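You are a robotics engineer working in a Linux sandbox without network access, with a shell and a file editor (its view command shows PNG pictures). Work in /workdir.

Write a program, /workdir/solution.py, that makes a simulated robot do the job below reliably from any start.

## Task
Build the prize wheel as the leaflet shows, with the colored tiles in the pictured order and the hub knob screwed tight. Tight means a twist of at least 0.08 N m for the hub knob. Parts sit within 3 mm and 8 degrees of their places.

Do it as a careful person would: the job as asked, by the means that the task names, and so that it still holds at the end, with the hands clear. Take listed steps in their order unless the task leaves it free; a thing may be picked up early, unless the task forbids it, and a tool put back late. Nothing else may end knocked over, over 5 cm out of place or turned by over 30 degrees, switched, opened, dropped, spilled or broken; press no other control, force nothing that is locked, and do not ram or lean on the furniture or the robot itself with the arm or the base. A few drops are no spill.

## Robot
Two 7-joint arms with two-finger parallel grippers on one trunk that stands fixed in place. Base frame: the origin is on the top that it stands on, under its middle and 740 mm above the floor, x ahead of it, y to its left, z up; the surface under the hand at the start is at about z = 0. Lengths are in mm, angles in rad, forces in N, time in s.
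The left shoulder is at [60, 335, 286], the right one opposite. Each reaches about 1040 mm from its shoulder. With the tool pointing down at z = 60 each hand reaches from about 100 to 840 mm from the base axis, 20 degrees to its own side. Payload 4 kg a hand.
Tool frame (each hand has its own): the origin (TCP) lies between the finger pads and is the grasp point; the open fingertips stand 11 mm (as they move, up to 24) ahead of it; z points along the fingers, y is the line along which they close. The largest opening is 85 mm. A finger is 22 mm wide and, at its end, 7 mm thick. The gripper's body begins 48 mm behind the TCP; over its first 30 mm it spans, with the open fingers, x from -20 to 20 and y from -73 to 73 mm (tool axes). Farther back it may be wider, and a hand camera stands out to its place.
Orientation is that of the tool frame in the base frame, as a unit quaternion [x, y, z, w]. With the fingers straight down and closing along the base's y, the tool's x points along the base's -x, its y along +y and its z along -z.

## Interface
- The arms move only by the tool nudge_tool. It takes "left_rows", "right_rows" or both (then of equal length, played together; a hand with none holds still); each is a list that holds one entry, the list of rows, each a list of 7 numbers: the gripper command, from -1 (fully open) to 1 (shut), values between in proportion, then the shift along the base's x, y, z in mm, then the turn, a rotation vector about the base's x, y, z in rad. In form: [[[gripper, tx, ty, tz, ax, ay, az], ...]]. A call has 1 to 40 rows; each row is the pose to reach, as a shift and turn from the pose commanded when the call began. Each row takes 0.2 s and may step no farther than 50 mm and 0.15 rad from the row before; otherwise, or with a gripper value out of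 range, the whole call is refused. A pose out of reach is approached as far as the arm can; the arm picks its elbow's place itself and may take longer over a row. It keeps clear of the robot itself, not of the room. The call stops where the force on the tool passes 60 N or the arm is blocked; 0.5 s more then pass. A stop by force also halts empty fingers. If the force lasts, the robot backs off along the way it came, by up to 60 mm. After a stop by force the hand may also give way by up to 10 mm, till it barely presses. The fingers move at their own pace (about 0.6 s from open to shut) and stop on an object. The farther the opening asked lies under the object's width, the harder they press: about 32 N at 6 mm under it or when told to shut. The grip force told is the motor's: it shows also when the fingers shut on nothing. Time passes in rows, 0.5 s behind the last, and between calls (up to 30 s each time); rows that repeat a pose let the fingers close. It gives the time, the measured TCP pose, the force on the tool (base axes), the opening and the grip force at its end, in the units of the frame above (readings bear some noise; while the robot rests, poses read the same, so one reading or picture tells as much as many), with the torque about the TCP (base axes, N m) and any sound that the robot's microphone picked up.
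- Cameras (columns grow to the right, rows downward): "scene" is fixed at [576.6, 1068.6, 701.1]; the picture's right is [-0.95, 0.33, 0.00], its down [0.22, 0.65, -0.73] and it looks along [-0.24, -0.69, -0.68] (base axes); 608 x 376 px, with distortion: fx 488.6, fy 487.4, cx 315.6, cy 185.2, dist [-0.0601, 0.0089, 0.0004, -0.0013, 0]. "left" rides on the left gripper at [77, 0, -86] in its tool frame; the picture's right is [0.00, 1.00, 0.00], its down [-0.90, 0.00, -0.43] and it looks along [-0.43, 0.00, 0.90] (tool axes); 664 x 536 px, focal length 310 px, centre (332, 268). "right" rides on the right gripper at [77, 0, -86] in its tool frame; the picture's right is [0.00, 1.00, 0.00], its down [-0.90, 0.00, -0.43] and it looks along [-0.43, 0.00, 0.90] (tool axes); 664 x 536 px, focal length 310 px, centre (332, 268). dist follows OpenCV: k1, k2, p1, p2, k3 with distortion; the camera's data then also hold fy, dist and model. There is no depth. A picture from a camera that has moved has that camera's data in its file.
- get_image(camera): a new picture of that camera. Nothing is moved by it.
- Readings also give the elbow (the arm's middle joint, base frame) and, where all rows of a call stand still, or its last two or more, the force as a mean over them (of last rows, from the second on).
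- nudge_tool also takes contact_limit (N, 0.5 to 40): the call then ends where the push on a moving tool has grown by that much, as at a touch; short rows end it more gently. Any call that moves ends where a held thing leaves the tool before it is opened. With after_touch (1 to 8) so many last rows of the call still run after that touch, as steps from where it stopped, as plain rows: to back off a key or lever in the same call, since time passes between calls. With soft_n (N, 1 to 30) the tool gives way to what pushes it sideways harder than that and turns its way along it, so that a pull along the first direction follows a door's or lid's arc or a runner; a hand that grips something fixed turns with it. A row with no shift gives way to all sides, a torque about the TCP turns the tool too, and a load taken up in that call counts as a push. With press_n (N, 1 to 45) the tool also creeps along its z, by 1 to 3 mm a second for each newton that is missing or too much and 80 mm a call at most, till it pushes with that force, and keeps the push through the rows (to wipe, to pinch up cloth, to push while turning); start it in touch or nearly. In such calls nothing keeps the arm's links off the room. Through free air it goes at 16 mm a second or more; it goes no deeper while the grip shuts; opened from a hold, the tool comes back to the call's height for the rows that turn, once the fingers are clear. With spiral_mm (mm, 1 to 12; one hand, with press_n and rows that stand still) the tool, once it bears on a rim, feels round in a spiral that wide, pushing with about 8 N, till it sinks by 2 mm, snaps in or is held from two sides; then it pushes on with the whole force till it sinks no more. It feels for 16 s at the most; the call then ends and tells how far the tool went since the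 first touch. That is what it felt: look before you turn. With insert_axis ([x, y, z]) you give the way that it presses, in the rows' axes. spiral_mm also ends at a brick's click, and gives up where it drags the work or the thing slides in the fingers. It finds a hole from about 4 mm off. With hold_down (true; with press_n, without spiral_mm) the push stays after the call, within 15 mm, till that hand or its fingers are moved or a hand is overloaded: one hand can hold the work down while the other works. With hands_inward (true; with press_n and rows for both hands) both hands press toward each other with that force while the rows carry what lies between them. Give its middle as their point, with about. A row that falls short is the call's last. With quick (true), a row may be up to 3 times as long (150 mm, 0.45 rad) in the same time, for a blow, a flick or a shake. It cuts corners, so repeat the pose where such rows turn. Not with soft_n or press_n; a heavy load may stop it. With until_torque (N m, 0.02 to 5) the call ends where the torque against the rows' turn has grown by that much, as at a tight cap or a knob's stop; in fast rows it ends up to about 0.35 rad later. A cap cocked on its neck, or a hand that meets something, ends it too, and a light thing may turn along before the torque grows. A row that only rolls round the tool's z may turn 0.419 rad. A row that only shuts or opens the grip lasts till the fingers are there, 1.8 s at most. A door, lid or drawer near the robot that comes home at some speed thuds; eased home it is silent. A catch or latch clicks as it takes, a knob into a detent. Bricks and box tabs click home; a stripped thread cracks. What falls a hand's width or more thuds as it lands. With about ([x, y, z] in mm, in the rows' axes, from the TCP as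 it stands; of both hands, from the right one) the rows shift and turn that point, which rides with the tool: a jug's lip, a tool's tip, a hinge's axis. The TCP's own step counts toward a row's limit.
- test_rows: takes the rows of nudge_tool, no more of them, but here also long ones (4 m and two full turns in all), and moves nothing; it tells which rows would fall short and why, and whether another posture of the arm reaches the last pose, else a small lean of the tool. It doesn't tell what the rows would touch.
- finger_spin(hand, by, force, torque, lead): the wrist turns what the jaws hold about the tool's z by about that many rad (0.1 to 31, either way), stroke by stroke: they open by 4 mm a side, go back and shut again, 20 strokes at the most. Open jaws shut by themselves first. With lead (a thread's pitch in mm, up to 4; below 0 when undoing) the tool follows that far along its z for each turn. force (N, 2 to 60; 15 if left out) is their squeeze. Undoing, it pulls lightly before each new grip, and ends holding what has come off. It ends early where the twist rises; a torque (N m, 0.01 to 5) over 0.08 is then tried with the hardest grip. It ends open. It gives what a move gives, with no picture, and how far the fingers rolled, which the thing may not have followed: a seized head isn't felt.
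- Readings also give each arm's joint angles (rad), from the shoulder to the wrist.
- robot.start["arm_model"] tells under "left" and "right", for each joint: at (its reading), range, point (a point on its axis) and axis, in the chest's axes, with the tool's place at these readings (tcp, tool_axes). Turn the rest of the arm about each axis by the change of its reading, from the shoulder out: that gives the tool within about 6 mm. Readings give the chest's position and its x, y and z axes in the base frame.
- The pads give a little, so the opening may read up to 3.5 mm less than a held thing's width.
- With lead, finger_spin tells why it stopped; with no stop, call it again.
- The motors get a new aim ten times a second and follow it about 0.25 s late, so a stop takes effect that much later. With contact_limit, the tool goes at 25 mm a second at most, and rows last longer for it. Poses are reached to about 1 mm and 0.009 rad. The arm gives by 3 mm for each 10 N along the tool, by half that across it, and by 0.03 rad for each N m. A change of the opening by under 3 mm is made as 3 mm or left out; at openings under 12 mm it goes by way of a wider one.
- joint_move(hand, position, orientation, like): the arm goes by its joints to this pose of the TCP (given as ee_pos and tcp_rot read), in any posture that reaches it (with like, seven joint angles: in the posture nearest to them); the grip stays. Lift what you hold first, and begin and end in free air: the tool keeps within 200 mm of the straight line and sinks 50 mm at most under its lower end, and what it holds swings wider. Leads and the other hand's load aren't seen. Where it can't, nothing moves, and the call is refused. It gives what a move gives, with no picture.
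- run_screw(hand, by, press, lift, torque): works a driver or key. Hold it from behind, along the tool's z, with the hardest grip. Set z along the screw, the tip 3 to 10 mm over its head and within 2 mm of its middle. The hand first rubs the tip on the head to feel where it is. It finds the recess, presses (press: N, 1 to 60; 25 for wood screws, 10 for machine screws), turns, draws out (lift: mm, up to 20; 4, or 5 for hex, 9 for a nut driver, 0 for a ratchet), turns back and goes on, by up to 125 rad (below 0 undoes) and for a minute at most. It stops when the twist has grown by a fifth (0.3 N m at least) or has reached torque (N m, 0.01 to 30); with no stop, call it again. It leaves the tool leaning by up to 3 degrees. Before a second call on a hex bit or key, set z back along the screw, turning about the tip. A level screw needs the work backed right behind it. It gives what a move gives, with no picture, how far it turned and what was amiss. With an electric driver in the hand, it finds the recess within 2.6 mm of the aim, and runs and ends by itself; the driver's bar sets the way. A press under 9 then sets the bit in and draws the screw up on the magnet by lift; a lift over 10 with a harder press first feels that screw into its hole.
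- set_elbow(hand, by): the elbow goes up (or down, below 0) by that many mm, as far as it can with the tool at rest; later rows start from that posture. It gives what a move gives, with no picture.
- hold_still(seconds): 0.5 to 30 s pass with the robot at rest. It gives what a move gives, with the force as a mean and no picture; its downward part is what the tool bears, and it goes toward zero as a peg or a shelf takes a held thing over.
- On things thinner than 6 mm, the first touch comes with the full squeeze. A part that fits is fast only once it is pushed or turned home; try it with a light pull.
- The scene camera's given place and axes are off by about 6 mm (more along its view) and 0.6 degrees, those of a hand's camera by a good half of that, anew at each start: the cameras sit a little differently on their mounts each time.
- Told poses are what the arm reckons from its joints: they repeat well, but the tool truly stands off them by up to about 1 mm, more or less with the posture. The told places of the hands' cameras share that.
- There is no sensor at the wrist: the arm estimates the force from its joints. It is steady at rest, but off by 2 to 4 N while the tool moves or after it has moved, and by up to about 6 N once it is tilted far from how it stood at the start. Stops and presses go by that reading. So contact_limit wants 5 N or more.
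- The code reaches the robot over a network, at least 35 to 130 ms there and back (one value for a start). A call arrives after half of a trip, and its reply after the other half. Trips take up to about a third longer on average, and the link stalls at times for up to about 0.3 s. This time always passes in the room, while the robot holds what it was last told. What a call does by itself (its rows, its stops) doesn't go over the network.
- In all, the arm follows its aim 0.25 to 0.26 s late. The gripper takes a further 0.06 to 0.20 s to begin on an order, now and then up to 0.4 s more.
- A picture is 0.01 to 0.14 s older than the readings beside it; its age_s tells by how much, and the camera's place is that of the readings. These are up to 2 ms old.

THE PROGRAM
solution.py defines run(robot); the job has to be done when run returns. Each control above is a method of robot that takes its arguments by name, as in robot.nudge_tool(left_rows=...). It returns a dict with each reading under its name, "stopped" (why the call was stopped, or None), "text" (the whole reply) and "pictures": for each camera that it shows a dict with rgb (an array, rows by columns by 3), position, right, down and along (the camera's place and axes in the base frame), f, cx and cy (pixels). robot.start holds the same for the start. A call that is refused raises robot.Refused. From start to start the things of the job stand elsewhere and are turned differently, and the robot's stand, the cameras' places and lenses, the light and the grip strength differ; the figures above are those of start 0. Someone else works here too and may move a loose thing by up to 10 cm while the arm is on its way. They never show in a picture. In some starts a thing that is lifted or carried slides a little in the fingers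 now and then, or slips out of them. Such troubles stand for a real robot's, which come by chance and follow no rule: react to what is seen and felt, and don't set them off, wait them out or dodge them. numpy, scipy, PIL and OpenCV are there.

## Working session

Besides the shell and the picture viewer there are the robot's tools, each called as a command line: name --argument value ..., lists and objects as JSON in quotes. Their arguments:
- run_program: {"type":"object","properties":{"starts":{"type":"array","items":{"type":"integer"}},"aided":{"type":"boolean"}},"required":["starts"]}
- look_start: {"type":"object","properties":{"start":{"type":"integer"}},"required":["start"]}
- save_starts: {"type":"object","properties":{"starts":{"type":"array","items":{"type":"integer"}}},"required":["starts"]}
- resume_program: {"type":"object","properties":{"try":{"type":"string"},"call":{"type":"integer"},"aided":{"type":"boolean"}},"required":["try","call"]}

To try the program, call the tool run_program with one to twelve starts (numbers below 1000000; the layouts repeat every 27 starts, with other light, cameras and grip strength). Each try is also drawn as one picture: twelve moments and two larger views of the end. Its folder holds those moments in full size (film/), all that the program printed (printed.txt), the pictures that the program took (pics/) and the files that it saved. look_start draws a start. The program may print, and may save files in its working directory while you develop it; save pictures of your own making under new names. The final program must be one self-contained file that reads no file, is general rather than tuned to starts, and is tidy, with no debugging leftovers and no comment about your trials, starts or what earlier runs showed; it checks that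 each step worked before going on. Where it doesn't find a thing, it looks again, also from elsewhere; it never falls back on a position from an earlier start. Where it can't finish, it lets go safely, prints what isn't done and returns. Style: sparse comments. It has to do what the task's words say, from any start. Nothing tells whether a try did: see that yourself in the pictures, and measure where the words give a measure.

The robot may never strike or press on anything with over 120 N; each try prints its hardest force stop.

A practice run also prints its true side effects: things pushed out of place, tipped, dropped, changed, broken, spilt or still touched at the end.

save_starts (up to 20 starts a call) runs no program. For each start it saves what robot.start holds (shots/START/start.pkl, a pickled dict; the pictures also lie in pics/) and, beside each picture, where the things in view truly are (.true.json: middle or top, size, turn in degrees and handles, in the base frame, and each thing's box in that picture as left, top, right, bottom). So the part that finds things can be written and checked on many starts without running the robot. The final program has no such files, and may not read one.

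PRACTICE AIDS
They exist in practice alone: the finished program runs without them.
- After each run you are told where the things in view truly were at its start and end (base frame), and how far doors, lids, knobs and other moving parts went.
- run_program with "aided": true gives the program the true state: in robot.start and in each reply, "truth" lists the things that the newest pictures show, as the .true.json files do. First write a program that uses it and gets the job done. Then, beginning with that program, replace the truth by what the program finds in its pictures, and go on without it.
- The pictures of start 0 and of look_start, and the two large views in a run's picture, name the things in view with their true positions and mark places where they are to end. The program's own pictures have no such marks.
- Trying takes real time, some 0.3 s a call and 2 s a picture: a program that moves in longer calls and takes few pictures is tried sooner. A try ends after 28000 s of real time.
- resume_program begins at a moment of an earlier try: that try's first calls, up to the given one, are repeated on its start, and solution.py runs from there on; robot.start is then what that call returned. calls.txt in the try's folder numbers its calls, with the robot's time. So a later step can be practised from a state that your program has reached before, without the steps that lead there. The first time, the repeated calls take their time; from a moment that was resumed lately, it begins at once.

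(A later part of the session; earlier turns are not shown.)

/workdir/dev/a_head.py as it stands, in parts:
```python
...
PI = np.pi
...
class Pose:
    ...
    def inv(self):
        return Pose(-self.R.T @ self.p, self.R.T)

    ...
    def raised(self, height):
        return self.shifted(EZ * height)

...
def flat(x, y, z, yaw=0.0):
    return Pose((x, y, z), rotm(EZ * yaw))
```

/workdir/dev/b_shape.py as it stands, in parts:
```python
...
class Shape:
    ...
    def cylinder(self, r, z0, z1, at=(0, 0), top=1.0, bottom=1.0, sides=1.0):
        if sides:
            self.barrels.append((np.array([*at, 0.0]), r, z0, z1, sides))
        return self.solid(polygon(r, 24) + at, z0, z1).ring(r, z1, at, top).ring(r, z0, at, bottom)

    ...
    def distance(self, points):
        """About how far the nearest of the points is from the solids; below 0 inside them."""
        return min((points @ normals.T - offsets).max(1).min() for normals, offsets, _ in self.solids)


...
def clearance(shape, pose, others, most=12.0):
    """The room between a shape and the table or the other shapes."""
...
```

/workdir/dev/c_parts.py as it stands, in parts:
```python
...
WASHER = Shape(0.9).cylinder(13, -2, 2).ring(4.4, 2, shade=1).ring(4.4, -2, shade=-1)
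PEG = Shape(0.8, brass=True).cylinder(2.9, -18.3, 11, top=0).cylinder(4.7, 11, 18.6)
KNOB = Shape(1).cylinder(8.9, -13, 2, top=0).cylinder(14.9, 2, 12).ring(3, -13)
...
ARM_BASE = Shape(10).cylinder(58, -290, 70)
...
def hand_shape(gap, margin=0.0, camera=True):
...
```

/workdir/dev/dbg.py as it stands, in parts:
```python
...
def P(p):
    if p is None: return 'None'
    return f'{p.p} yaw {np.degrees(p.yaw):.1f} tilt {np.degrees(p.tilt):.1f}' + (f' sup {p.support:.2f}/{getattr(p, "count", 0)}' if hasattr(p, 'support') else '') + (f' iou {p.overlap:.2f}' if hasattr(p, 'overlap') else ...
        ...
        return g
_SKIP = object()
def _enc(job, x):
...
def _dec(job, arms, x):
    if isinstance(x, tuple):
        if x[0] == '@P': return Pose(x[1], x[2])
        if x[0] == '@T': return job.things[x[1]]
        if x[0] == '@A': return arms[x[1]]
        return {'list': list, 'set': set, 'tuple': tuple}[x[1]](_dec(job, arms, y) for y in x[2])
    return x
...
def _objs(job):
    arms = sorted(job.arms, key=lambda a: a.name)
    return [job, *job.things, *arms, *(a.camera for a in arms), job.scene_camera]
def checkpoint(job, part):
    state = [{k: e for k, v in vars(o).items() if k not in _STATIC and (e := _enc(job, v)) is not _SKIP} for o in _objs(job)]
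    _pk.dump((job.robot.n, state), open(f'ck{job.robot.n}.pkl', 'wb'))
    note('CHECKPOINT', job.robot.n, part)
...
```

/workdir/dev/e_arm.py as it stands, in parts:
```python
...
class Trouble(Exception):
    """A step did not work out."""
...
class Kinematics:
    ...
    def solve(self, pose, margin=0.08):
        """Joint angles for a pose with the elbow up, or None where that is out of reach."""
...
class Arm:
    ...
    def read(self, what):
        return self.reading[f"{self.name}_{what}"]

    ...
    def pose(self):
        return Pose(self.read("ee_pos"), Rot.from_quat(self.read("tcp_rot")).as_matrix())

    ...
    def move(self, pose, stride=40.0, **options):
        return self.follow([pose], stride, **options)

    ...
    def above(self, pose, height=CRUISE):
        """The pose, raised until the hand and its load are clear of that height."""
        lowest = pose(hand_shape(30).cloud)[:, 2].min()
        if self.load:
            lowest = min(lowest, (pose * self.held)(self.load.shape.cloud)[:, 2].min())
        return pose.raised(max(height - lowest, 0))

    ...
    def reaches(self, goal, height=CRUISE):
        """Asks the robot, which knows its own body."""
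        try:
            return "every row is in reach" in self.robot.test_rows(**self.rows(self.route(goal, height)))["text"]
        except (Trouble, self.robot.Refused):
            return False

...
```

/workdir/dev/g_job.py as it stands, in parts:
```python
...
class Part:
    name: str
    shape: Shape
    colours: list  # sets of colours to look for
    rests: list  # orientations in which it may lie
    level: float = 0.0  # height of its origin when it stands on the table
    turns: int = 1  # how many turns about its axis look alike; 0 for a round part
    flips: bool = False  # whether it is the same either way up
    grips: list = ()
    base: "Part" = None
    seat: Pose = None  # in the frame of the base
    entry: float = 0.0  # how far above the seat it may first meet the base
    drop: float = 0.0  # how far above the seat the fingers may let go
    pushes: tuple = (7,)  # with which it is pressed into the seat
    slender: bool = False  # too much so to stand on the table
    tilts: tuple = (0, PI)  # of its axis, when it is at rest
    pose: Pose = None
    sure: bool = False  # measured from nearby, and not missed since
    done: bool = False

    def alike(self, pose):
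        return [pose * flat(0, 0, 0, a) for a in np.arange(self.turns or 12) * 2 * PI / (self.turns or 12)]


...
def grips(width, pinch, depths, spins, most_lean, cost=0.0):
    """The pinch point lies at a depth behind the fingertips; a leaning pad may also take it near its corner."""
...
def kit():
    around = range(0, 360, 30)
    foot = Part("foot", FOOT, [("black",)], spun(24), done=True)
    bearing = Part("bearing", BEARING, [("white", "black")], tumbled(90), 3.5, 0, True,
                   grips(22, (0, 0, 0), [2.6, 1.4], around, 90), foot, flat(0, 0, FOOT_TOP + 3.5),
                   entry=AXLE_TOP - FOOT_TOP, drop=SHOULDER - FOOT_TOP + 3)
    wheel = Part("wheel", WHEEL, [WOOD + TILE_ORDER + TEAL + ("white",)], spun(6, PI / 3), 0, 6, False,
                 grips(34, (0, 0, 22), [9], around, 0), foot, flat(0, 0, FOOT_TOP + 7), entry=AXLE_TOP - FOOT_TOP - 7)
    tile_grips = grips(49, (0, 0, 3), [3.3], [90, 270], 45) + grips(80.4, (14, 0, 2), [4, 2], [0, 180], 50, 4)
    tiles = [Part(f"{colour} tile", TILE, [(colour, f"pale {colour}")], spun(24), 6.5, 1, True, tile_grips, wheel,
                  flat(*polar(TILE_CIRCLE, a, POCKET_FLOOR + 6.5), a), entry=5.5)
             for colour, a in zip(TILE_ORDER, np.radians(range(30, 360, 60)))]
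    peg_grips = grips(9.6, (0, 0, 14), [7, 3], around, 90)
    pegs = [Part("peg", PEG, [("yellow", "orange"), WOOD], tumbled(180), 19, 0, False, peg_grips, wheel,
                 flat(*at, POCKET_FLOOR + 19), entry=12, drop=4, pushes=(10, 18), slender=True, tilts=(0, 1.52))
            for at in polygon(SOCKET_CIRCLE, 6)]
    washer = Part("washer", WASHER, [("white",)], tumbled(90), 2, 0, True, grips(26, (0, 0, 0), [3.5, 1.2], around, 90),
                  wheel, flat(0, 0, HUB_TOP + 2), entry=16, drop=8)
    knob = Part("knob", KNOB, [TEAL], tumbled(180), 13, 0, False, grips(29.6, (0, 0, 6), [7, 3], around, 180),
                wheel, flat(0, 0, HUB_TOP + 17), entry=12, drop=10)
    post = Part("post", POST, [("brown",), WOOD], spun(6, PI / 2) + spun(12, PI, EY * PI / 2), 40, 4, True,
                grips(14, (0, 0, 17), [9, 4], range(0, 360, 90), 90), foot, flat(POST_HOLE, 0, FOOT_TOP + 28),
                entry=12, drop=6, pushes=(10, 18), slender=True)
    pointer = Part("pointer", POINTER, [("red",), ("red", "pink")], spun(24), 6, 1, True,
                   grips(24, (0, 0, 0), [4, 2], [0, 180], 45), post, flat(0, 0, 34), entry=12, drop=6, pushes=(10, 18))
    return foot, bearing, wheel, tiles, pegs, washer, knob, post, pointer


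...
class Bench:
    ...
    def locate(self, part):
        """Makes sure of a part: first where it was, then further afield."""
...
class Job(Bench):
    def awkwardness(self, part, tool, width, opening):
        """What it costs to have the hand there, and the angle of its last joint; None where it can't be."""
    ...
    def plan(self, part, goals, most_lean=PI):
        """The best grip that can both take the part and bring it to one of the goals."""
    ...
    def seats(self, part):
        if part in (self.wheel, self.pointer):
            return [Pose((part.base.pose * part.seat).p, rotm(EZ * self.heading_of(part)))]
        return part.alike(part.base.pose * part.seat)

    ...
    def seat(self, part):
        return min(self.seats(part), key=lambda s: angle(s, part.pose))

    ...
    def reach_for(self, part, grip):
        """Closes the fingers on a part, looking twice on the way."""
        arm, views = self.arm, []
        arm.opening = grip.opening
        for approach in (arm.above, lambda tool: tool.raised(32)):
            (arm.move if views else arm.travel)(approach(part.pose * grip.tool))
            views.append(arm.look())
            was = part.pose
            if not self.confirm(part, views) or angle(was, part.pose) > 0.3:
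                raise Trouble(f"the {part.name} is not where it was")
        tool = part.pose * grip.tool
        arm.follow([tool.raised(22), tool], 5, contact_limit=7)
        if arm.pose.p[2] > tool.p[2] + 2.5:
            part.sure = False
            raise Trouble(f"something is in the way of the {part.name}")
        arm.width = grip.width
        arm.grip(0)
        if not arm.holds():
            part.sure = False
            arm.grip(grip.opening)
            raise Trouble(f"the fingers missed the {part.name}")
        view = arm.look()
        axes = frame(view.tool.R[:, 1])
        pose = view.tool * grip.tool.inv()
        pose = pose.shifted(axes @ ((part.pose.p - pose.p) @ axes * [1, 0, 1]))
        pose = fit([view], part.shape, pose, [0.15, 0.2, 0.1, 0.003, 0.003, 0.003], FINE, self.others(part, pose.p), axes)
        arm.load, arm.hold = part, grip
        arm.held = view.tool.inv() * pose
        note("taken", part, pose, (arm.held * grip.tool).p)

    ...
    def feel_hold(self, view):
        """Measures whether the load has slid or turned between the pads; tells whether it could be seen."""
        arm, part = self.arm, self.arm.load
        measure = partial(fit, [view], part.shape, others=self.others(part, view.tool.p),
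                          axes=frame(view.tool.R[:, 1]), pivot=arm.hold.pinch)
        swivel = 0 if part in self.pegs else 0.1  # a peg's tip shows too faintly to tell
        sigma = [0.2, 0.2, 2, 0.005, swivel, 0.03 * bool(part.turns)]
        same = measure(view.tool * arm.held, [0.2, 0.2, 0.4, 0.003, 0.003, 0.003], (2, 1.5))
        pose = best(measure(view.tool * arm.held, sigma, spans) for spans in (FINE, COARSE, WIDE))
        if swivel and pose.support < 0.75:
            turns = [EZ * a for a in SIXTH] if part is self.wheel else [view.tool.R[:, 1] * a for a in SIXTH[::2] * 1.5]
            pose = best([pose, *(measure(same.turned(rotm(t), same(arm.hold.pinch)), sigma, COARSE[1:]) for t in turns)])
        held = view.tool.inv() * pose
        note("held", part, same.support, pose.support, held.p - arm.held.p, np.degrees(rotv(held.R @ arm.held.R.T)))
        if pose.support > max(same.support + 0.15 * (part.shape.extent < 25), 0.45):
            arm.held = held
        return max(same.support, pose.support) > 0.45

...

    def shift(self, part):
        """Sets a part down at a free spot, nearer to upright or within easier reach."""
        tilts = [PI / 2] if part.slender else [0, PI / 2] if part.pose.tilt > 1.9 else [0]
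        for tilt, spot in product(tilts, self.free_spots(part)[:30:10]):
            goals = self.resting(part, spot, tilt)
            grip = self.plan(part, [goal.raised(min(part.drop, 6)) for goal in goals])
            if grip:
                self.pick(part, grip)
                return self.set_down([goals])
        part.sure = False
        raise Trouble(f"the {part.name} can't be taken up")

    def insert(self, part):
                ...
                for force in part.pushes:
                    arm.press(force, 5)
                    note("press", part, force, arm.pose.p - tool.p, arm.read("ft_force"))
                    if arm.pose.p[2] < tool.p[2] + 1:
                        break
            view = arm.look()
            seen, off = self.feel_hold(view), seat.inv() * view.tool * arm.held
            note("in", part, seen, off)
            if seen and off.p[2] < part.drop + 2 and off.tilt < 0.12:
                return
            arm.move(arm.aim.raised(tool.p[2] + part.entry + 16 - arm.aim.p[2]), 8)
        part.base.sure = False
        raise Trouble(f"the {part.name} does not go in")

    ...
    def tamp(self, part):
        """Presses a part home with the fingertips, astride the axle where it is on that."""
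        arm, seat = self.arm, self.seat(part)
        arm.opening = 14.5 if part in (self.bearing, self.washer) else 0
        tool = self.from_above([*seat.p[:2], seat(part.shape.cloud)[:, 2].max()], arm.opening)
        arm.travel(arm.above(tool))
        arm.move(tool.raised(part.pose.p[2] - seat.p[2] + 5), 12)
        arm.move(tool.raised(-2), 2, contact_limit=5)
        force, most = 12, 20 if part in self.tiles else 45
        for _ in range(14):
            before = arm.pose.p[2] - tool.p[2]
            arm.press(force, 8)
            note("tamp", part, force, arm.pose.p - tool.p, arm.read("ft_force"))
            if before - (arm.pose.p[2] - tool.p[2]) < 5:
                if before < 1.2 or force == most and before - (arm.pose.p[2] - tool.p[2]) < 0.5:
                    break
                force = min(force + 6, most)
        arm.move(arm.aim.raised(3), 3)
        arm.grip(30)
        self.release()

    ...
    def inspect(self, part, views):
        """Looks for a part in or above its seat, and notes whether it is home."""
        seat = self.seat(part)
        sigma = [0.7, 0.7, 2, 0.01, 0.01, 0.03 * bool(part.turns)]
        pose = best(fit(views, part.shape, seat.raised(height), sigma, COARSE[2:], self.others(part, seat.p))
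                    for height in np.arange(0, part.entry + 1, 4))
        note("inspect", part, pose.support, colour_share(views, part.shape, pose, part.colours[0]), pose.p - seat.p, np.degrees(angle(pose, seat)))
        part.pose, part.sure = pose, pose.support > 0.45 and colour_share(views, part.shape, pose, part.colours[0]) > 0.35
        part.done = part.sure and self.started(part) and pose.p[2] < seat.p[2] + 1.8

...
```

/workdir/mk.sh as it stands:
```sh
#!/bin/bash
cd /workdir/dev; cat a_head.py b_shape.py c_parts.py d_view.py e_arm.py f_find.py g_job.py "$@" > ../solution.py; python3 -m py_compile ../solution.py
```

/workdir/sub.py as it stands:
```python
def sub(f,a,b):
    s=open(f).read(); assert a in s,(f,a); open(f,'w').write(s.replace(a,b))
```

```bash
cd /workdir; cat > fake.py <<'E'
from off import *
def note(*a): pass
class FakeRobot:
    class Refused(Exception): pass
    def __init__(s,n): s.start=pickle.load(open(f'/workdir/shots/{n}/start.pkl','rb'))
    def test_rows(s,**k): return {'text':'every row is in reach'}
_src=open('/workdir/dev/dbg.py').read()
exec(_src[_src.index('_SKIP = object()'):_src.index('def checkpoint')])
def load(ck,n):
    job=Job(FakeRobot(n)); _,state=pickle.load(open(ck,'rb'))
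    arms={a.name:a for a in job.arms}
    for o,s in zip(_objs(job),state):
        for k,v in s.items(): setattr(o,k,_dec(job,arms,v))
    return job
E
cat > t2.py <<'E'
from fake import *
job=load('runs/029_start0/ck496.pkl',0); arm=job.arm; part=job.pointer
print(arm.kin.limits.T, arm.kin.upper,arm.kin.fore,arm.kin.hand)
for g in part.grips:
    if abs(g.cost-abs(PI-g.tool.tilt)*57.3/6)>0.01: continue
    out=[]
    for tool in (part.pose*g.tool, job.seats(part)[0].raised(6)*g.tool):
        q=arm.kin.solve(tool,-1); 
        others = job.others(part, tool.p, 300)
        out+=[f'lean {np.degrees(PI-tool.tilt):.0f} yaw {np.degrees(tool.yaw):.0f} q {q} ok {arm.kin.solve(tool) is not None} up {arm.kin.solve(arm.above(tool)) is not None} room {clearance(hand_shape(35),tool,others):.1f} {clearance(hand_shape(35),tool,[(ARM_BASE,Pose(arm.kin.shoulder))]):.1f} {job.awkwardness(part,tool,24,35) is not None}']
    print(out[0],'|',out[1].split('ok')[1])
E
python3 t2.py
```

```text
[[-3.05 -2.2  -3.05  0.03 -3.05 -2.04 -3.05]
 [ 3.05  2.2   3.05  2.53  3.05  2.04  3.05]] 420.81636137393707 314.45772370860914 309.50008077543373
lean 45 yaw 39 q [-0.62  0.84  0.    2.2  -0.06  0.89 -0.01] ok True up True room -2.8 12.0 False |  True up True room -6.3 12.0 False
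lean 40 yaw 39 q [-0.62  0.77  0.    2.27 -0.06  0.8  -0.01] ok True up True room -2.5 12.0 False |  True up True room 2.1 12.0 True
lean 35 yaw 39 q [-0.61  0.71  0.    2.34 -0.07  0.7  -0.01] ok True up True room -2.1 12.0 False |  True up True room 10.6 12.0 True
lean 30 yaw 39 q [-0.61  0.65  0.    2.42 -0.07  0.6  -0.01] ok True up True room -1.7 12.0 False |  True up True room 10.7 12.0 True
lean 25 yaw 39 q [-0.6   0.59  0.    2.49 -0.08  0.49 -0.01] ok True up True room -1.2 12.0 False |  True up True room 10.7 12.0 True
lean 20 yaw 39 q None ok False up True room -0.6 12.0 False |  True up True room 10.7 12.0 True
lean 15 yaw 39 q None ok False up False room -0.0 12.0 False |  True up True room 10.7 12.0 True
lean 10 yaw 39 q None ok False up False room 0.6 12.0 False |  True up True room 10.7 12.0 True
lean 5 yaw 39 q None ok False up False room 1.3 12.0 False |  True up True room 10.7 12.0 True
lean 0 yaw 39 q None ok False up False room 1.7 8.5 False |  True up True room 10.7 12.0 True
lean 5 yaw 39 q None ok False up False room 1.0 -18.6 False |  False up True room 10.7 12.0 False
lean 10 yaw 39 q None ok False up False room 0.4 -32.1 False |  False up False room 10.7 12.0 False
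lean 15 yaw 39 q None ok False up False room -0.2 -46.4 False |  False up False room 10.7 12.0 False
lean 20 yaw 39 q None ok False up False room -0.8 -46.3 False |  False up False room 10.7 12.0 False
lean 25 yaw 39 q None ok False up False room -1.3 -46.3 False |  False up False room 10.7 12.0 False
lean 30 yaw 39 q None ok False up False room -1.8 -46.4 False |  False up False room 10.7 12.0 False
lean 35 yaw 39 q None ok False up False room -2.2 -46.3 False |  False up False room 10.6 12.0 False
lean 40 yaw 39 q None ok False up False room -2.6 -45.0 False |  False up False room 10.7 12.0 False
lean 45 yaw 39 q None ok False up False room -2.9 -44.8 False |  False up False room 10.6 12.0 False
lean 45 yaw -141 q None ok False up False room -2.9 -55.1 False |  False up False room 10.6 12.0 False
lean 40 yaw -141 q None ok False up False room -2.6 -56.2 False |  False up False room 10.7 12.0 False
lean 35 yaw -141 q None ok False up False room -2.2 -55.2 False |  False up False room 10.6 12.0 False
lean 30 yaw -141 q None ok False up False room -1.8 -56.3 False |  False up False room 10.7 12.0 False
lean 25 yaw -141 q None ok False up False room -1.3 -52.7 False |  False up False room 10.7 12.0 False
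lean 20 yaw -141 q None ok False up False room -0.8 -48.1 False |  False up False room 10.7 12.0 False
lean 15 yaw -141 q None ok False up False room -0.2 -52.5 False |  False up False room 10.7 12.0 False
lean 10 yaw -141 q None ok False up False room 0.4 -56.3 False |  False up False room 10.7 12.0 False
lean 5 yaw -141 q None ok False up False room 1.0 -56.6 False |  False up True room 10.7 12.0 False
lean 0 yaw -141 q None ok False up False room 1.7 -47.6 False |  True up True room 10.7 12.0 True
lean 5 yaw -141 q None ok False up False room 1.3 -39.4 False |  True up True room 10.7 12.0 True
lean 10 yaw -141 q None ok False up False room 0.6 -30.5 False |  True up True room 10.7 12.0 True
lean 15 yaw -141 q None ok False up False room -0.0 -20.9 False |  True up True room 10.7 12.0 True
lean 20 yaw -141 q None ok False up False room -0.6 -10.7 False |  True up True room 10.7 12.0 True
lean 25 yaw -141 q [-0.6   0.59  0.    2.49 -0.08  0.49  3.13] ok False up False room -1.2 -0.1 False |  True up True room 10.7 12.0 True
lean 30 yaw -141 q [-0.61  0.65  0.    2.42 -0.07  0.6   3.13] ok False up False room -1.7 11.0 False |  True up True room 10.7 12.0 True
lean 35 yaw -141 q [-0.61  0.71  0.    2.34 -0.07  0.7   3.13] ok False up False room -2.1 12.0 False |  True up True room 10.7 12.0 True
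lean 40 yaw -141 q [-0.62  0.77  0.    2.27 -0.06  0.8   3.13] ok False up False room -2.5 12.0 False |  True up True room 10.7 12.0 True
lean 45 yaw -141 q [-0.62  0.84  0.    2.2  -0.06  0.89  3.13] ok False up False room -2.8 12.0 False |  True up True room 10.7 12.0 True
```

```bash
cd /workdir; python3 - <<'E'
from sub import sub
g='dev/g_job.py'
sub(g,'grips(24, (0, 0, 0), [4, 2], [0, 180], 45)','grips(24, (0, 0, 2), [6, 4, 2.5], [0, 180], 45)')
sub('dev/c_parts.py','.cylinder(2.9, -18.3, 11, top=0).cylinder(4.7, 11, 18.6)','.cylinder(2.9, -19, 10.2, top=0).cylinder(4.7, 10.2, 17.7)')
sub(g,'''same.support + 0.15 * (part.shape.extent < 25), 0.45):
            arm.held = held
        return max(same.support, pose.support) > 0.45''','''same.support + 0.15 * (part.shape.girth < 35), 0.45):
            arm.held = held
        return max(same.support, pose.support) > (0.45 if swivel else 0.25)''')
sub(g,'if seen and off.p[2] < part.drop + 2 and','if seen and -8 < off.p[2] < part.drop + 2 and')
sub(g,'''    done: bool = False
''','''    tamped: bool = False
    done: bool = False
''')
sub(g,'''        arm.move(arm.aim.raised(3), 3)
''','''        part.tamped = True
        arm.move(arm.aim.raised(3), 3)
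''')
sub(g,'pose.p[2] < seat.p[2] + 1.8','pose.p[2] < seat.p[2] + (2.6 if part.tamped else 1.8)')
sub(g,'''        part.sure = False
        raise Trouble(f"the {part.name} can't be taken up")
''','''        part.sure = False
        for other in self.steps if make_room else ():
            if other is not part and not other.done and other.shape.distance(other.pose.inv()(part.pose(part.shape.cloud))) < 10:
                self.locate(other)
                return self.shift(other, False)
        raise Trouble(f"the {part.name} can't be taken up")
''')
sub(g,'''    def shift(self, part):
        """Sets a part down at a free spot, nearer to upright or within easier reach."""''','''    def shift(self, part, make_room=True):
        """Sets a part down at a free spot, nearer to upright or within easier reach; else one that is in its way."""''')
E
cat > t2.py <<'E'
from fake import *
job=load('runs/029_start0/ck496.pkl',0); arm=job.arm; part=job.pointer
print(P(job.stand.pose)); job.stand.pose=flat(199.7,408.4,0,PI/4)
for p in [(161.7,382,-140.6),(172.9,367.5,-134.7),(174,394,-135),(158,382,-135.6),(179,384,-138.7),(155,370,-128),(155,370,-142)]:
    part.pose=flat(p[0],p[1],21.3,np.radians(p[2]))
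    g=job.plan(part,[s.raised(6) for s in job.seats(part)])
    print(p,g and (g.cost,P(g.tool)))
E
python3 t2.py
```

```text
[199.72 410.51   2.13] yaw 44.9 tilt 7.0Traceback (most recent call last):
  File "/workdir/t2.py", line 6, in <module>
    g=job.plan(part,[s.raised(6) for s in job.seats(part)])
  File "g_job", line 366, in plan
NameError: name 'note' is not defined. Did you mean: 'None'?
```

```bash
cd /workdir; echo "def note(*a): pass" >> off.py; python3 t2.py; ./mk.sh dbg.py
```

```text
[199.72 410.51   2.13] yaw 44.9 tilt 7.0
(161.7, 382, -140.6) (5.916666666666667, '[-9.08  0.   21.47] yaw 180.0 tilt 155.0')
(172.9, 367.5, -134.7) (5.916666666666667, '[-9.08  0.   21.47] yaw 180.0 tilt 155.0')
(174, 394, -135) (5.916666666666667, '[-9.08  0.   21.47] yaw 180.0 tilt 155.0')
(158, 382, -135.6) (7.833333333333333, '[-5.23  0.   22.06] yaw 180.0 tilt 150.0')
(179, 384, -138.7) (5.916666666666667, '[-9.08  0.   21.47] yaw 180.0 tilt 155.0')
(155, 370, -128) (7.833333333333333, '[-5.23  0.   22.06] yaw 180.0 tilt 150.0')
(155, 370, -142) (7.833333333333333, '[-5.23  0.   22.06] yaw 180.0 tilt 150.0')
```

run_program --starts '[1,2,4,8,19]'

```text
start 1: the program ran to its end; ended at 954 s after 721 calls; force stops 0; side effects: none; picture: runs/030_start1/film.png
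truly, at the start (base frame, mm): prize wheel foot middle [382.0, -292.0, 36.0], turned 135.0 degrees; ball bearing middle [739.0, -373.0, 12.0], turned 141.0 degrees; wooden wheel middle [595.0, -481.0, 16.0], turned 139.0 degrees; prize tile middle [206.0, -226.0, 7.0], turned 141.0 degrees; brass peg middle [718.0, -399.0, 27.0], turned 135.0 degrees; prize tile middle [361.0, -45.0, 7.0], turned 144.0 degrees; brass peg middle [690.0, -371.0, 27.0], turned 135.0 degrees; prize tile middle [175.0, -57.0, 7.0], turned 136.0 degrees; brass peg middle [661.0, -343.0, 27.0], turned 135.0 degrees; prize tile middle [130.0, -130.0, 7.0], turned 120.0 degrees; brass peg middle [633.0, -314.0, 27.0], turned 135.0 degrees; prize tile middle [307.0, -118.0, 7.0], turned 170.0 degrees; brass peg middle [605.0, -286.0, 27.0], turned 135.0 degrees; prize tile middle [286.0, 37.0, 7.0], turned 122.0 degrees; brass peg middle [576.0, -258.0, 27.0], turned 135.0 degrees; nylon washer middle [698.0, -320.0, 17.0], turned 135.0 degrees
truly, at the end (base frame, mm): prize wheel foot middle [382.0, -292.0, 36.0], turned 135.0 degrees; ball bearing middle [406.0, -317.0, 22.0], turned 170.0 degrees; wooden wheel middle [406.0, -317.0, 41.0], turned 136.0 degrees; prize tile middle [348.0, -303.0, 37.0], turned -104.0 degrees; brass peg middle [428.0, -227.0, 49.0], turned 168.0 degrees; prize tile middle [365.0, -360.0, 37.0], turned -44.0 degrees; brass peg middle [495.0, -291.0, 49.0], turned 137.0 degrees; prize tile middle [422.0, -373.0, 37.0], turned 16.0 degrees; brass peg middle [473.0, -381.0, 49.0], turned 136.0 degrees; prize tile middle [463.0, -331.0, 37.0], turned 76.0 degrees; brass peg middle [384.0, -407.0, 49.0], turned 106.0 degrees; prize tile middle [448.0,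 -275.0, 37.0], turned 136.0 degrees; brass peg middle [317.0, -343.0, 49.0], turned 136.0 degrees; prize tile middle [389.0, -260.0, 37.0], turned -164.0 degrees; brass peg middle [339.0, -253.0, 49.0], turned 136.0 degrees; nylon washer middle [406.0, -316.0, 59.0], turned 142.0 degrees
Stopped: the post is not where it was.
Not in place: pointer.

start 2: the program ran to its end; ended at 967 s after 717 calls; force stops 0; side effects: none; picture: runs/030_start2/film.png
truly, at the start (base frame, mm): prize wheel foot middle [342.0, 338.0, 36.0], turned -145.0 degrees; ball bearing middle [438.0, 677.0, 12.0], turned -139.0 degrees; wooden wheel middle [565.0, 470.0, 16.0], turned -133.0 degrees; prize tile middle [308.0, 109.0, 7.0], turned -142.0 degrees; brass peg middle [470.0, 647.0, 27.0], turned -135.0 degrees; prize tile middle [139.0, 265.0, 7.0], turned -132.0 degrees; brass peg middle [442.0, 619.0, 27.0], turned -135.0 degrees; prize tile middle [139.0, 125.0, 7.0], turned -143.0 degrees; brass peg middle [414.0, 590.0, 27.0], turned -135.0 degrees; prize tile middle [216.0, 50.0, 7.0], turned -135.0 degrees; brass peg middle [385.0, 562.0, 27.0], turned -135.0 degrees; prize tile middle [239.0, 185.0, 7.0], turned -128.0 degrees; brass peg middle [357.0, 534.0, 27.0], turned -135.0 degrees; prize tile middle [36.0, 208.0, 7.0], turned -137.0 degrees; brass peg middle [329.0, 506.0, 27.0], turned -135.0 degrees; nylon washer middle [391.0, 627.0, 17.0], turned -135.0 degrees
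truly, at the end (base frame, mm): prize wheel foot middle [342.0, 338.0, 36.0], turned -145.0 degrees; wooden wheel middle [371.0, 358.0, 41.0], turned -145.0 degrees; prize tile middle [346.0, 304.0, 37.0], turned -25.0 degrees; brass peg middle [287.0, 396.0, 49.0], turned -174.0 degrees; prize tile middle [405.0, 309.0, 37.0], turned 35.0 degrees; brass peg middle [362.0, 450.0, 49.0], turned -145.0 degrees; prize tile middle [429.0, 363.0, 37.0], turned 95.0 degrees; brass peg middle [446.0, 411.0, 49.0], turned -146.0 degrees; prize tile middle [395.0, 411.0, 37.0], turned 155.0 degrees; brass peg middle [455.0, 319.0, 49.0], turned -176.0 degrees; prize tile middle [337.0, 406.0, 37.0], turned -145.0 degrees; brass peg middle [379.0, 265.0, 49.0], turned -176.0 degrees; prize tile middle [312.0, 352.0, 37.0], turned -85.0 degrees; brass peg middle [295.0, 304.0, 49.0], turned -146.0 degrees; nylon washer middle [370.0, 357.0, 59.0], turned -175.0 degrees; pointer post middle [266.0, 286.0, 46.0], turned -145.0 degrees
The prize wheel is built.

start 4: the program ran to its end; ended at 1056 s after 581 calls; force stops 0; side effects: none; picture: runs/030_start4/film.png
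truly, at the start (base frame, mm): prize wheel foot middle [371.0, 322.0, 36.0], turned -118.0 degrees; ball bearing middle [444.0, 683.0, 12.0], turned -132.0 degrees; wooden wheel middle [576.0, 515.0, 16.0], turned -143.0 degrees; prize tile middle [287.0, 134.0, 7.0], turned -127.0 degrees; brass peg middle [470.0, 647.0, 27.0], turned -135.0 degrees; prize tile middle [133.0, 274.0, 7.0], turned -144.0 degrees; brass peg middle [442.0, 619.0, 27.0], turned -135.0 degrees; prize tile middle [104.0, 104.0, 7.0], turned -139.0 degrees; brass peg middle [414.0, 590.0, 27.0], turned -135.0 degrees; prize tile middle [201.0, 27.0, 7.0], turned -141.0 degrees; brass peg middle [385.0, 562.0, 27.0], turned -135.0 degrees; prize tile middle [206.0, 220.0, 7.0], turned -121.0 degrees; brass peg middle [357.0, 534.0, 27.0], turned -135.0 degrees; prize tile middle [54.0, 182.0, 7.0], turned -119.0 degrees; brass peg middle [329.0, 506.0, 27.0], turned -135.0 degrees; nylon washer middle [400.0, 616.0, 20.0], turned 175.0 degrees
truly, at the end (base frame, mm): prize wheel foot middle [379.0, 262.0, 36.0], turned -120.0 degrees; wooden wheel middle [396.0, 291.0, 41.0], turned -117.0 degrees; prize tile middle [400.0, 233.0, 37.0], turned 3.0 degrees; brass peg middle [304.0, 286.0, 49.0], turned -177.0 degrees; prize tile middle [449.0, 265.0, 37.0], turned 63.0 degrees; brass peg middle [345.0, 369.0, 49.0], turned -177.0 degrees; prize tile middle [445.0, 324.0, 37.0], turned 123.0 degrees; brass peg middle [438.0, 374.0, 49.0], turned -177.0 degrees; prize tile middle [393.0, 350.0, 36.0], turned -177.0 degrees; brass peg middle [488.0, 297.0, 49.0], turned -176.0 degrees; prize tile middle [343.0, 318.0, 36.0], turned -117.0 degrees; brass peg middle [447.0, 214.0,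 49.0], turned -177.0 degrees; prize tile middle [347.0, 258.0, 36.0], turned -57.0 degrees; brass peg middle [355.0, 209.0, 49.0], turned -178.0 degrees; nylon washer middle [400.0, 616.0, 20.0], turned 175.0 degrees; pointer post middle [231.0, 440.0, 44.0], turned -135.0 degrees
Stopped: the knob can't be taken up.
Not in place: washer, knob, post, pointer.

start 8: the program ran to its end; ended at 938 s after 629 calls; force stops 0; side effects: none; picture: runs/030_start8/film.png
truly, at the start (base frame, mm): prize wheel foot middle [373.0, 328.0, 36.0], turned -120.0 degrees; ball bearing middle [436.0, 681.0, 12.0], turned -138.0 degrees; wooden wheel middle [592.0, 508.0, 16.0], turned -124.0 degrees; prize tile middle [290.0, 147.0, 7.0], turned -133.0 degrees; brass peg middle [470.0, 647.0, 27.0], turned -135.0 degrees; prize tile middle [158.0, 260.0, 7.0], turned -126.0 degrees; brass peg middle [442.0, 619.0, 27.0], turned -135.0 degrees; prize tile middle [122.0, 122.0, 7.0], turned -142.0 degrees; brass peg middle [414.0, 590.0, 27.0], turned -135.0 degrees; prize tile middle [186.0, 62.0, 7.0], turned -138.0 degrees; brass peg middle [385.0, 562.0, 27.0], turned -135.0 degrees; prize tile middle [197.0, 191.0, 7.0], turned -140.0 degrees; brass peg middle [357.0, 534.0, 27.0], turned -135.0 degrees; prize tile middle [41.0, 164.0, 7.0], turned -128.0 degrees; brass peg middle [329.0, 506.0, 27.0], turned -135.0 degrees; nylon washer middle [391.0, 627.0, 17.0], turned -135.0 degrees
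truly, at the end (base frame, mm): prize wheel foot middle [373.0, 328.0, 36.0], turned -120.0 degrees; wooden wheel middle [391.0, 358.0, 41.0], turned -121.0 degrees; prize tile middle [390.0, 299.0, 37.0], turned -1.0 degrees; brass peg middle [299.0, 359.0, 49.0], turned -131.0 degrees; prize tile middle [442.0, 327.0, 37.0], turned 59.0 degrees; brass peg middle [346.0, 439.0, 49.0], turned -151.0 degrees; prize tile middle [442.0, 386.0, 37.0], turned 119.0 degrees; brass peg middle [439.0, 437.0, 49.0], turned -151.0 degrees; prize tile middle [392.0, 416.0, 37.0], turned 179.0 degrees; brass peg middle [484.0, 356.0, 49.0], turned -179.0 degrees; prize tile middle [341.0, 388.0, 37.0], turned -121.0 degrees; brass peg middle [436.0, 277.0, 49.0], turned 178.0 degrees; prize tile middle [339.0, 329.0, 37.0], turned -61.0 degrees; brass peg middle [344.0, 278.0, 49.0], turned 177.0 degrees; nylon washer middle [391.0, 358.0, 59.0], turned -175.0 degrees; pointer post middle [327.0, 249.0, 46.0], turned 150.0 degrees
The prize wheel is built.

start 19: the program ran to its end; ended at 800 s after 544 calls; force stops 0; side effects: none; picture: runs/030_start19/film.png
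truly, at the start (base frame, mm): prize wheel foot middle [371.0, -314.0, 36.0], turned 138.0 degrees; ball bearing middle [733.0, -355.0, 19.0], turned 135.0 degrees; wooden wheel middle [592.0, -505.0, 16.0], turned 129.0 degrees; prize tile middle [168.0, -246.0, 7.0], turned 132.0 degrees; brass peg middle [718.0, -399.0, 27.0], turned 135.0 degrees; prize tile middle [338.0, -67.0, 7.0], turned 133.0 degrees; brass peg middle [690.0, -371.0, 27.0], turned 135.0 degrees; prize tile middle [181.0, -64.0, 7.0], turned 131.0 degrees; brass peg middle [661.0, -343.0, 27.0], turned 135.0 degrees; prize tile middle [101.0, -114.0, 7.0], turned 148.0 degrees; brass peg middle [633.0, -314.0, 27.0], turned 135.0 degrees; prize tile middle [267.0, -128.0, 7.0], turned 123.0 degrees; brass peg middle [605.0, -286.0, 27.0], turned 135.0 degrees; prize tile middle [346.0, 77.0, 7.0], turned 113.0 degrees; brass peg middle [576.0, -258.0, 27.0], turned 135.0 degrees; nylon washer middle [698.0, -320.0, 17.0], turned 135.0 degrees
truly, at the end (base frame, mm): prize wheel foot middle [371.0, -315.0, 36.0], turned 138.0 degrees; wooden wheel middle [397.0, -338.0, 41.0], turned 142.0 degrees; prize tile middle [338.0, -331.0, 37.0], turned -98.0 degrees; prize tile middle [361.0, -385.0, 37.0], turned -37.0 degrees; brass peg middle [482.0, -303.0, 49.0], turned 142.0 degrees; prize tile middle [419.0, -392.0, 37.0], turned 22.0 degrees; brass peg middle [470.0, -394.0, 49.0], turned 112.0 degrees; prize tile middle [456.0, -346.0, 36.0], turned 82.0 degrees; brass peg middle [384.0, -430.0, 49.0], turned 111.0 degrees; prize tile middle [433.0, -292.0, 36.0], turned 142.0 degrees; brass peg middle [311.0, -373.0, 49.0], turned 143.0 degrees; prize tile middle [374.0, -283.0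, 36.0], turned -158.0 degrees; brass peg middle [324.0, -281.0, 49.0], turned 172.0 degrees; nylon washer middle [397.0, -338.0, 59.0], turned 142.0 degrees; pointer post middle [511.0, -160.0, 44.0], turned 135.0 degrees; red pointer middle [470.0, -119.0, 22.0], turned 135.0 degrees
Stopped: the knob can't be taken up.
Not in place: knob, post, pointer.
```

```bash
cd /workdir; ls runs/030_start2 | grep -v "^v\|^ck"; ls runs/030_start2/film; for s in 1 2 4 8 19; do echo == $s; grep "TROUBLE\|unreach" runs/030_start$s/log.txt | cut -c1-130 | head -14; done
```

```text
calls.txt
film
film.png
log.txt
pics
printed.txt
solution.py
00_0s.png
01_49s.png
02_85s.png
03_125s.png
04_179s.png
05_249s.png
06_314s.png
07_433s.png
08_597s.png
09_809s.png
10_900s.png
11_967s.png
== 1
[312 v75] TROUBLE the green tile is not where it was
[792 v169] TROUBLE the post is not where it was
[797 v172] TROUBLE the post is not where it was
[827 v181] TROUBLE the post is not where it was
[833 v184] TROUBLE the post is not where it was
[863 v194] TROUBLE the post is not where it was
[869 v198] TROUBLE the post is not where it was
[899 v208] TROUBLE the post is not where it was
[905 v211] TROUBLE the post is not where it was
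[934 v220] TROUBLE the post is not where it was
[940 v223] TROUBLE the post is not where it was
[951 v224] TROUBLE the post is not where it was
== 2
[250 v61] TROUBLE the yellow tile is not where it was
[818 v175] TROUBLE the post can't be taken up
[842 v182] TROUBLE the post is not where it was
[895 v201] TROUBLE the pointer is not where it was
== 4
[352 v77]     unreachable [223.23  93.15  25.38] yaw 30.0 tilt 149.7 [ 0.67  0.84 -0.93  2.46  1.07  1.09 -0.46] [ 0.49  0.72  0. 
[586 v144] TROUBLE the knob can't be taken up
[635 v148] TROUBLE the knob can't be taken up
[683 v152] TROUBLE the knob can't be taken up
[731 v156] TROUBLE the knob can't be taken up
[779 v160] TROUBLE the knob can't be taken up
[827 v164] TROUBLE the knob can't be taken up
[876 v168] TROUBLE the knob can't be taken up
[925 v172] TROUBLE the knob can't be taken up
[973 v176] TROUBLE the knob can't be taken up
[1022 v180] TROUBLE the knob can't be taken up
[1053 v180] TROUBLE the knob can't be taken up
== 8
[347 v77]     unreachable [172.88  77.95  25.01] yaw -179.9 tilt 149.8 [ 0.15  0.59  0.04  2.46 -0.75  0.6  -0.09] [ 1.73  0.7   0
== 19
[631 v153] TROUBLE the knob can't be taken up
[650 v155] TROUBLE the knob can't be taken up
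[669 v157] TROUBLE the knob can't be taken up
[687 v159] TROUBLE the knob can't be taken up
[706 v161] TROUBLE the knob can't be taken up
[724 v163] TROUBLE the knob can't be taken up
[744 v165] TROUBLE the knob can't be taken up
[761 v167] TROUBLE the knob can't be taken up
[780 v169] TROUBLE the knob can't be taken up
[795 v169] TROUBLE the knob can't be taken up
```

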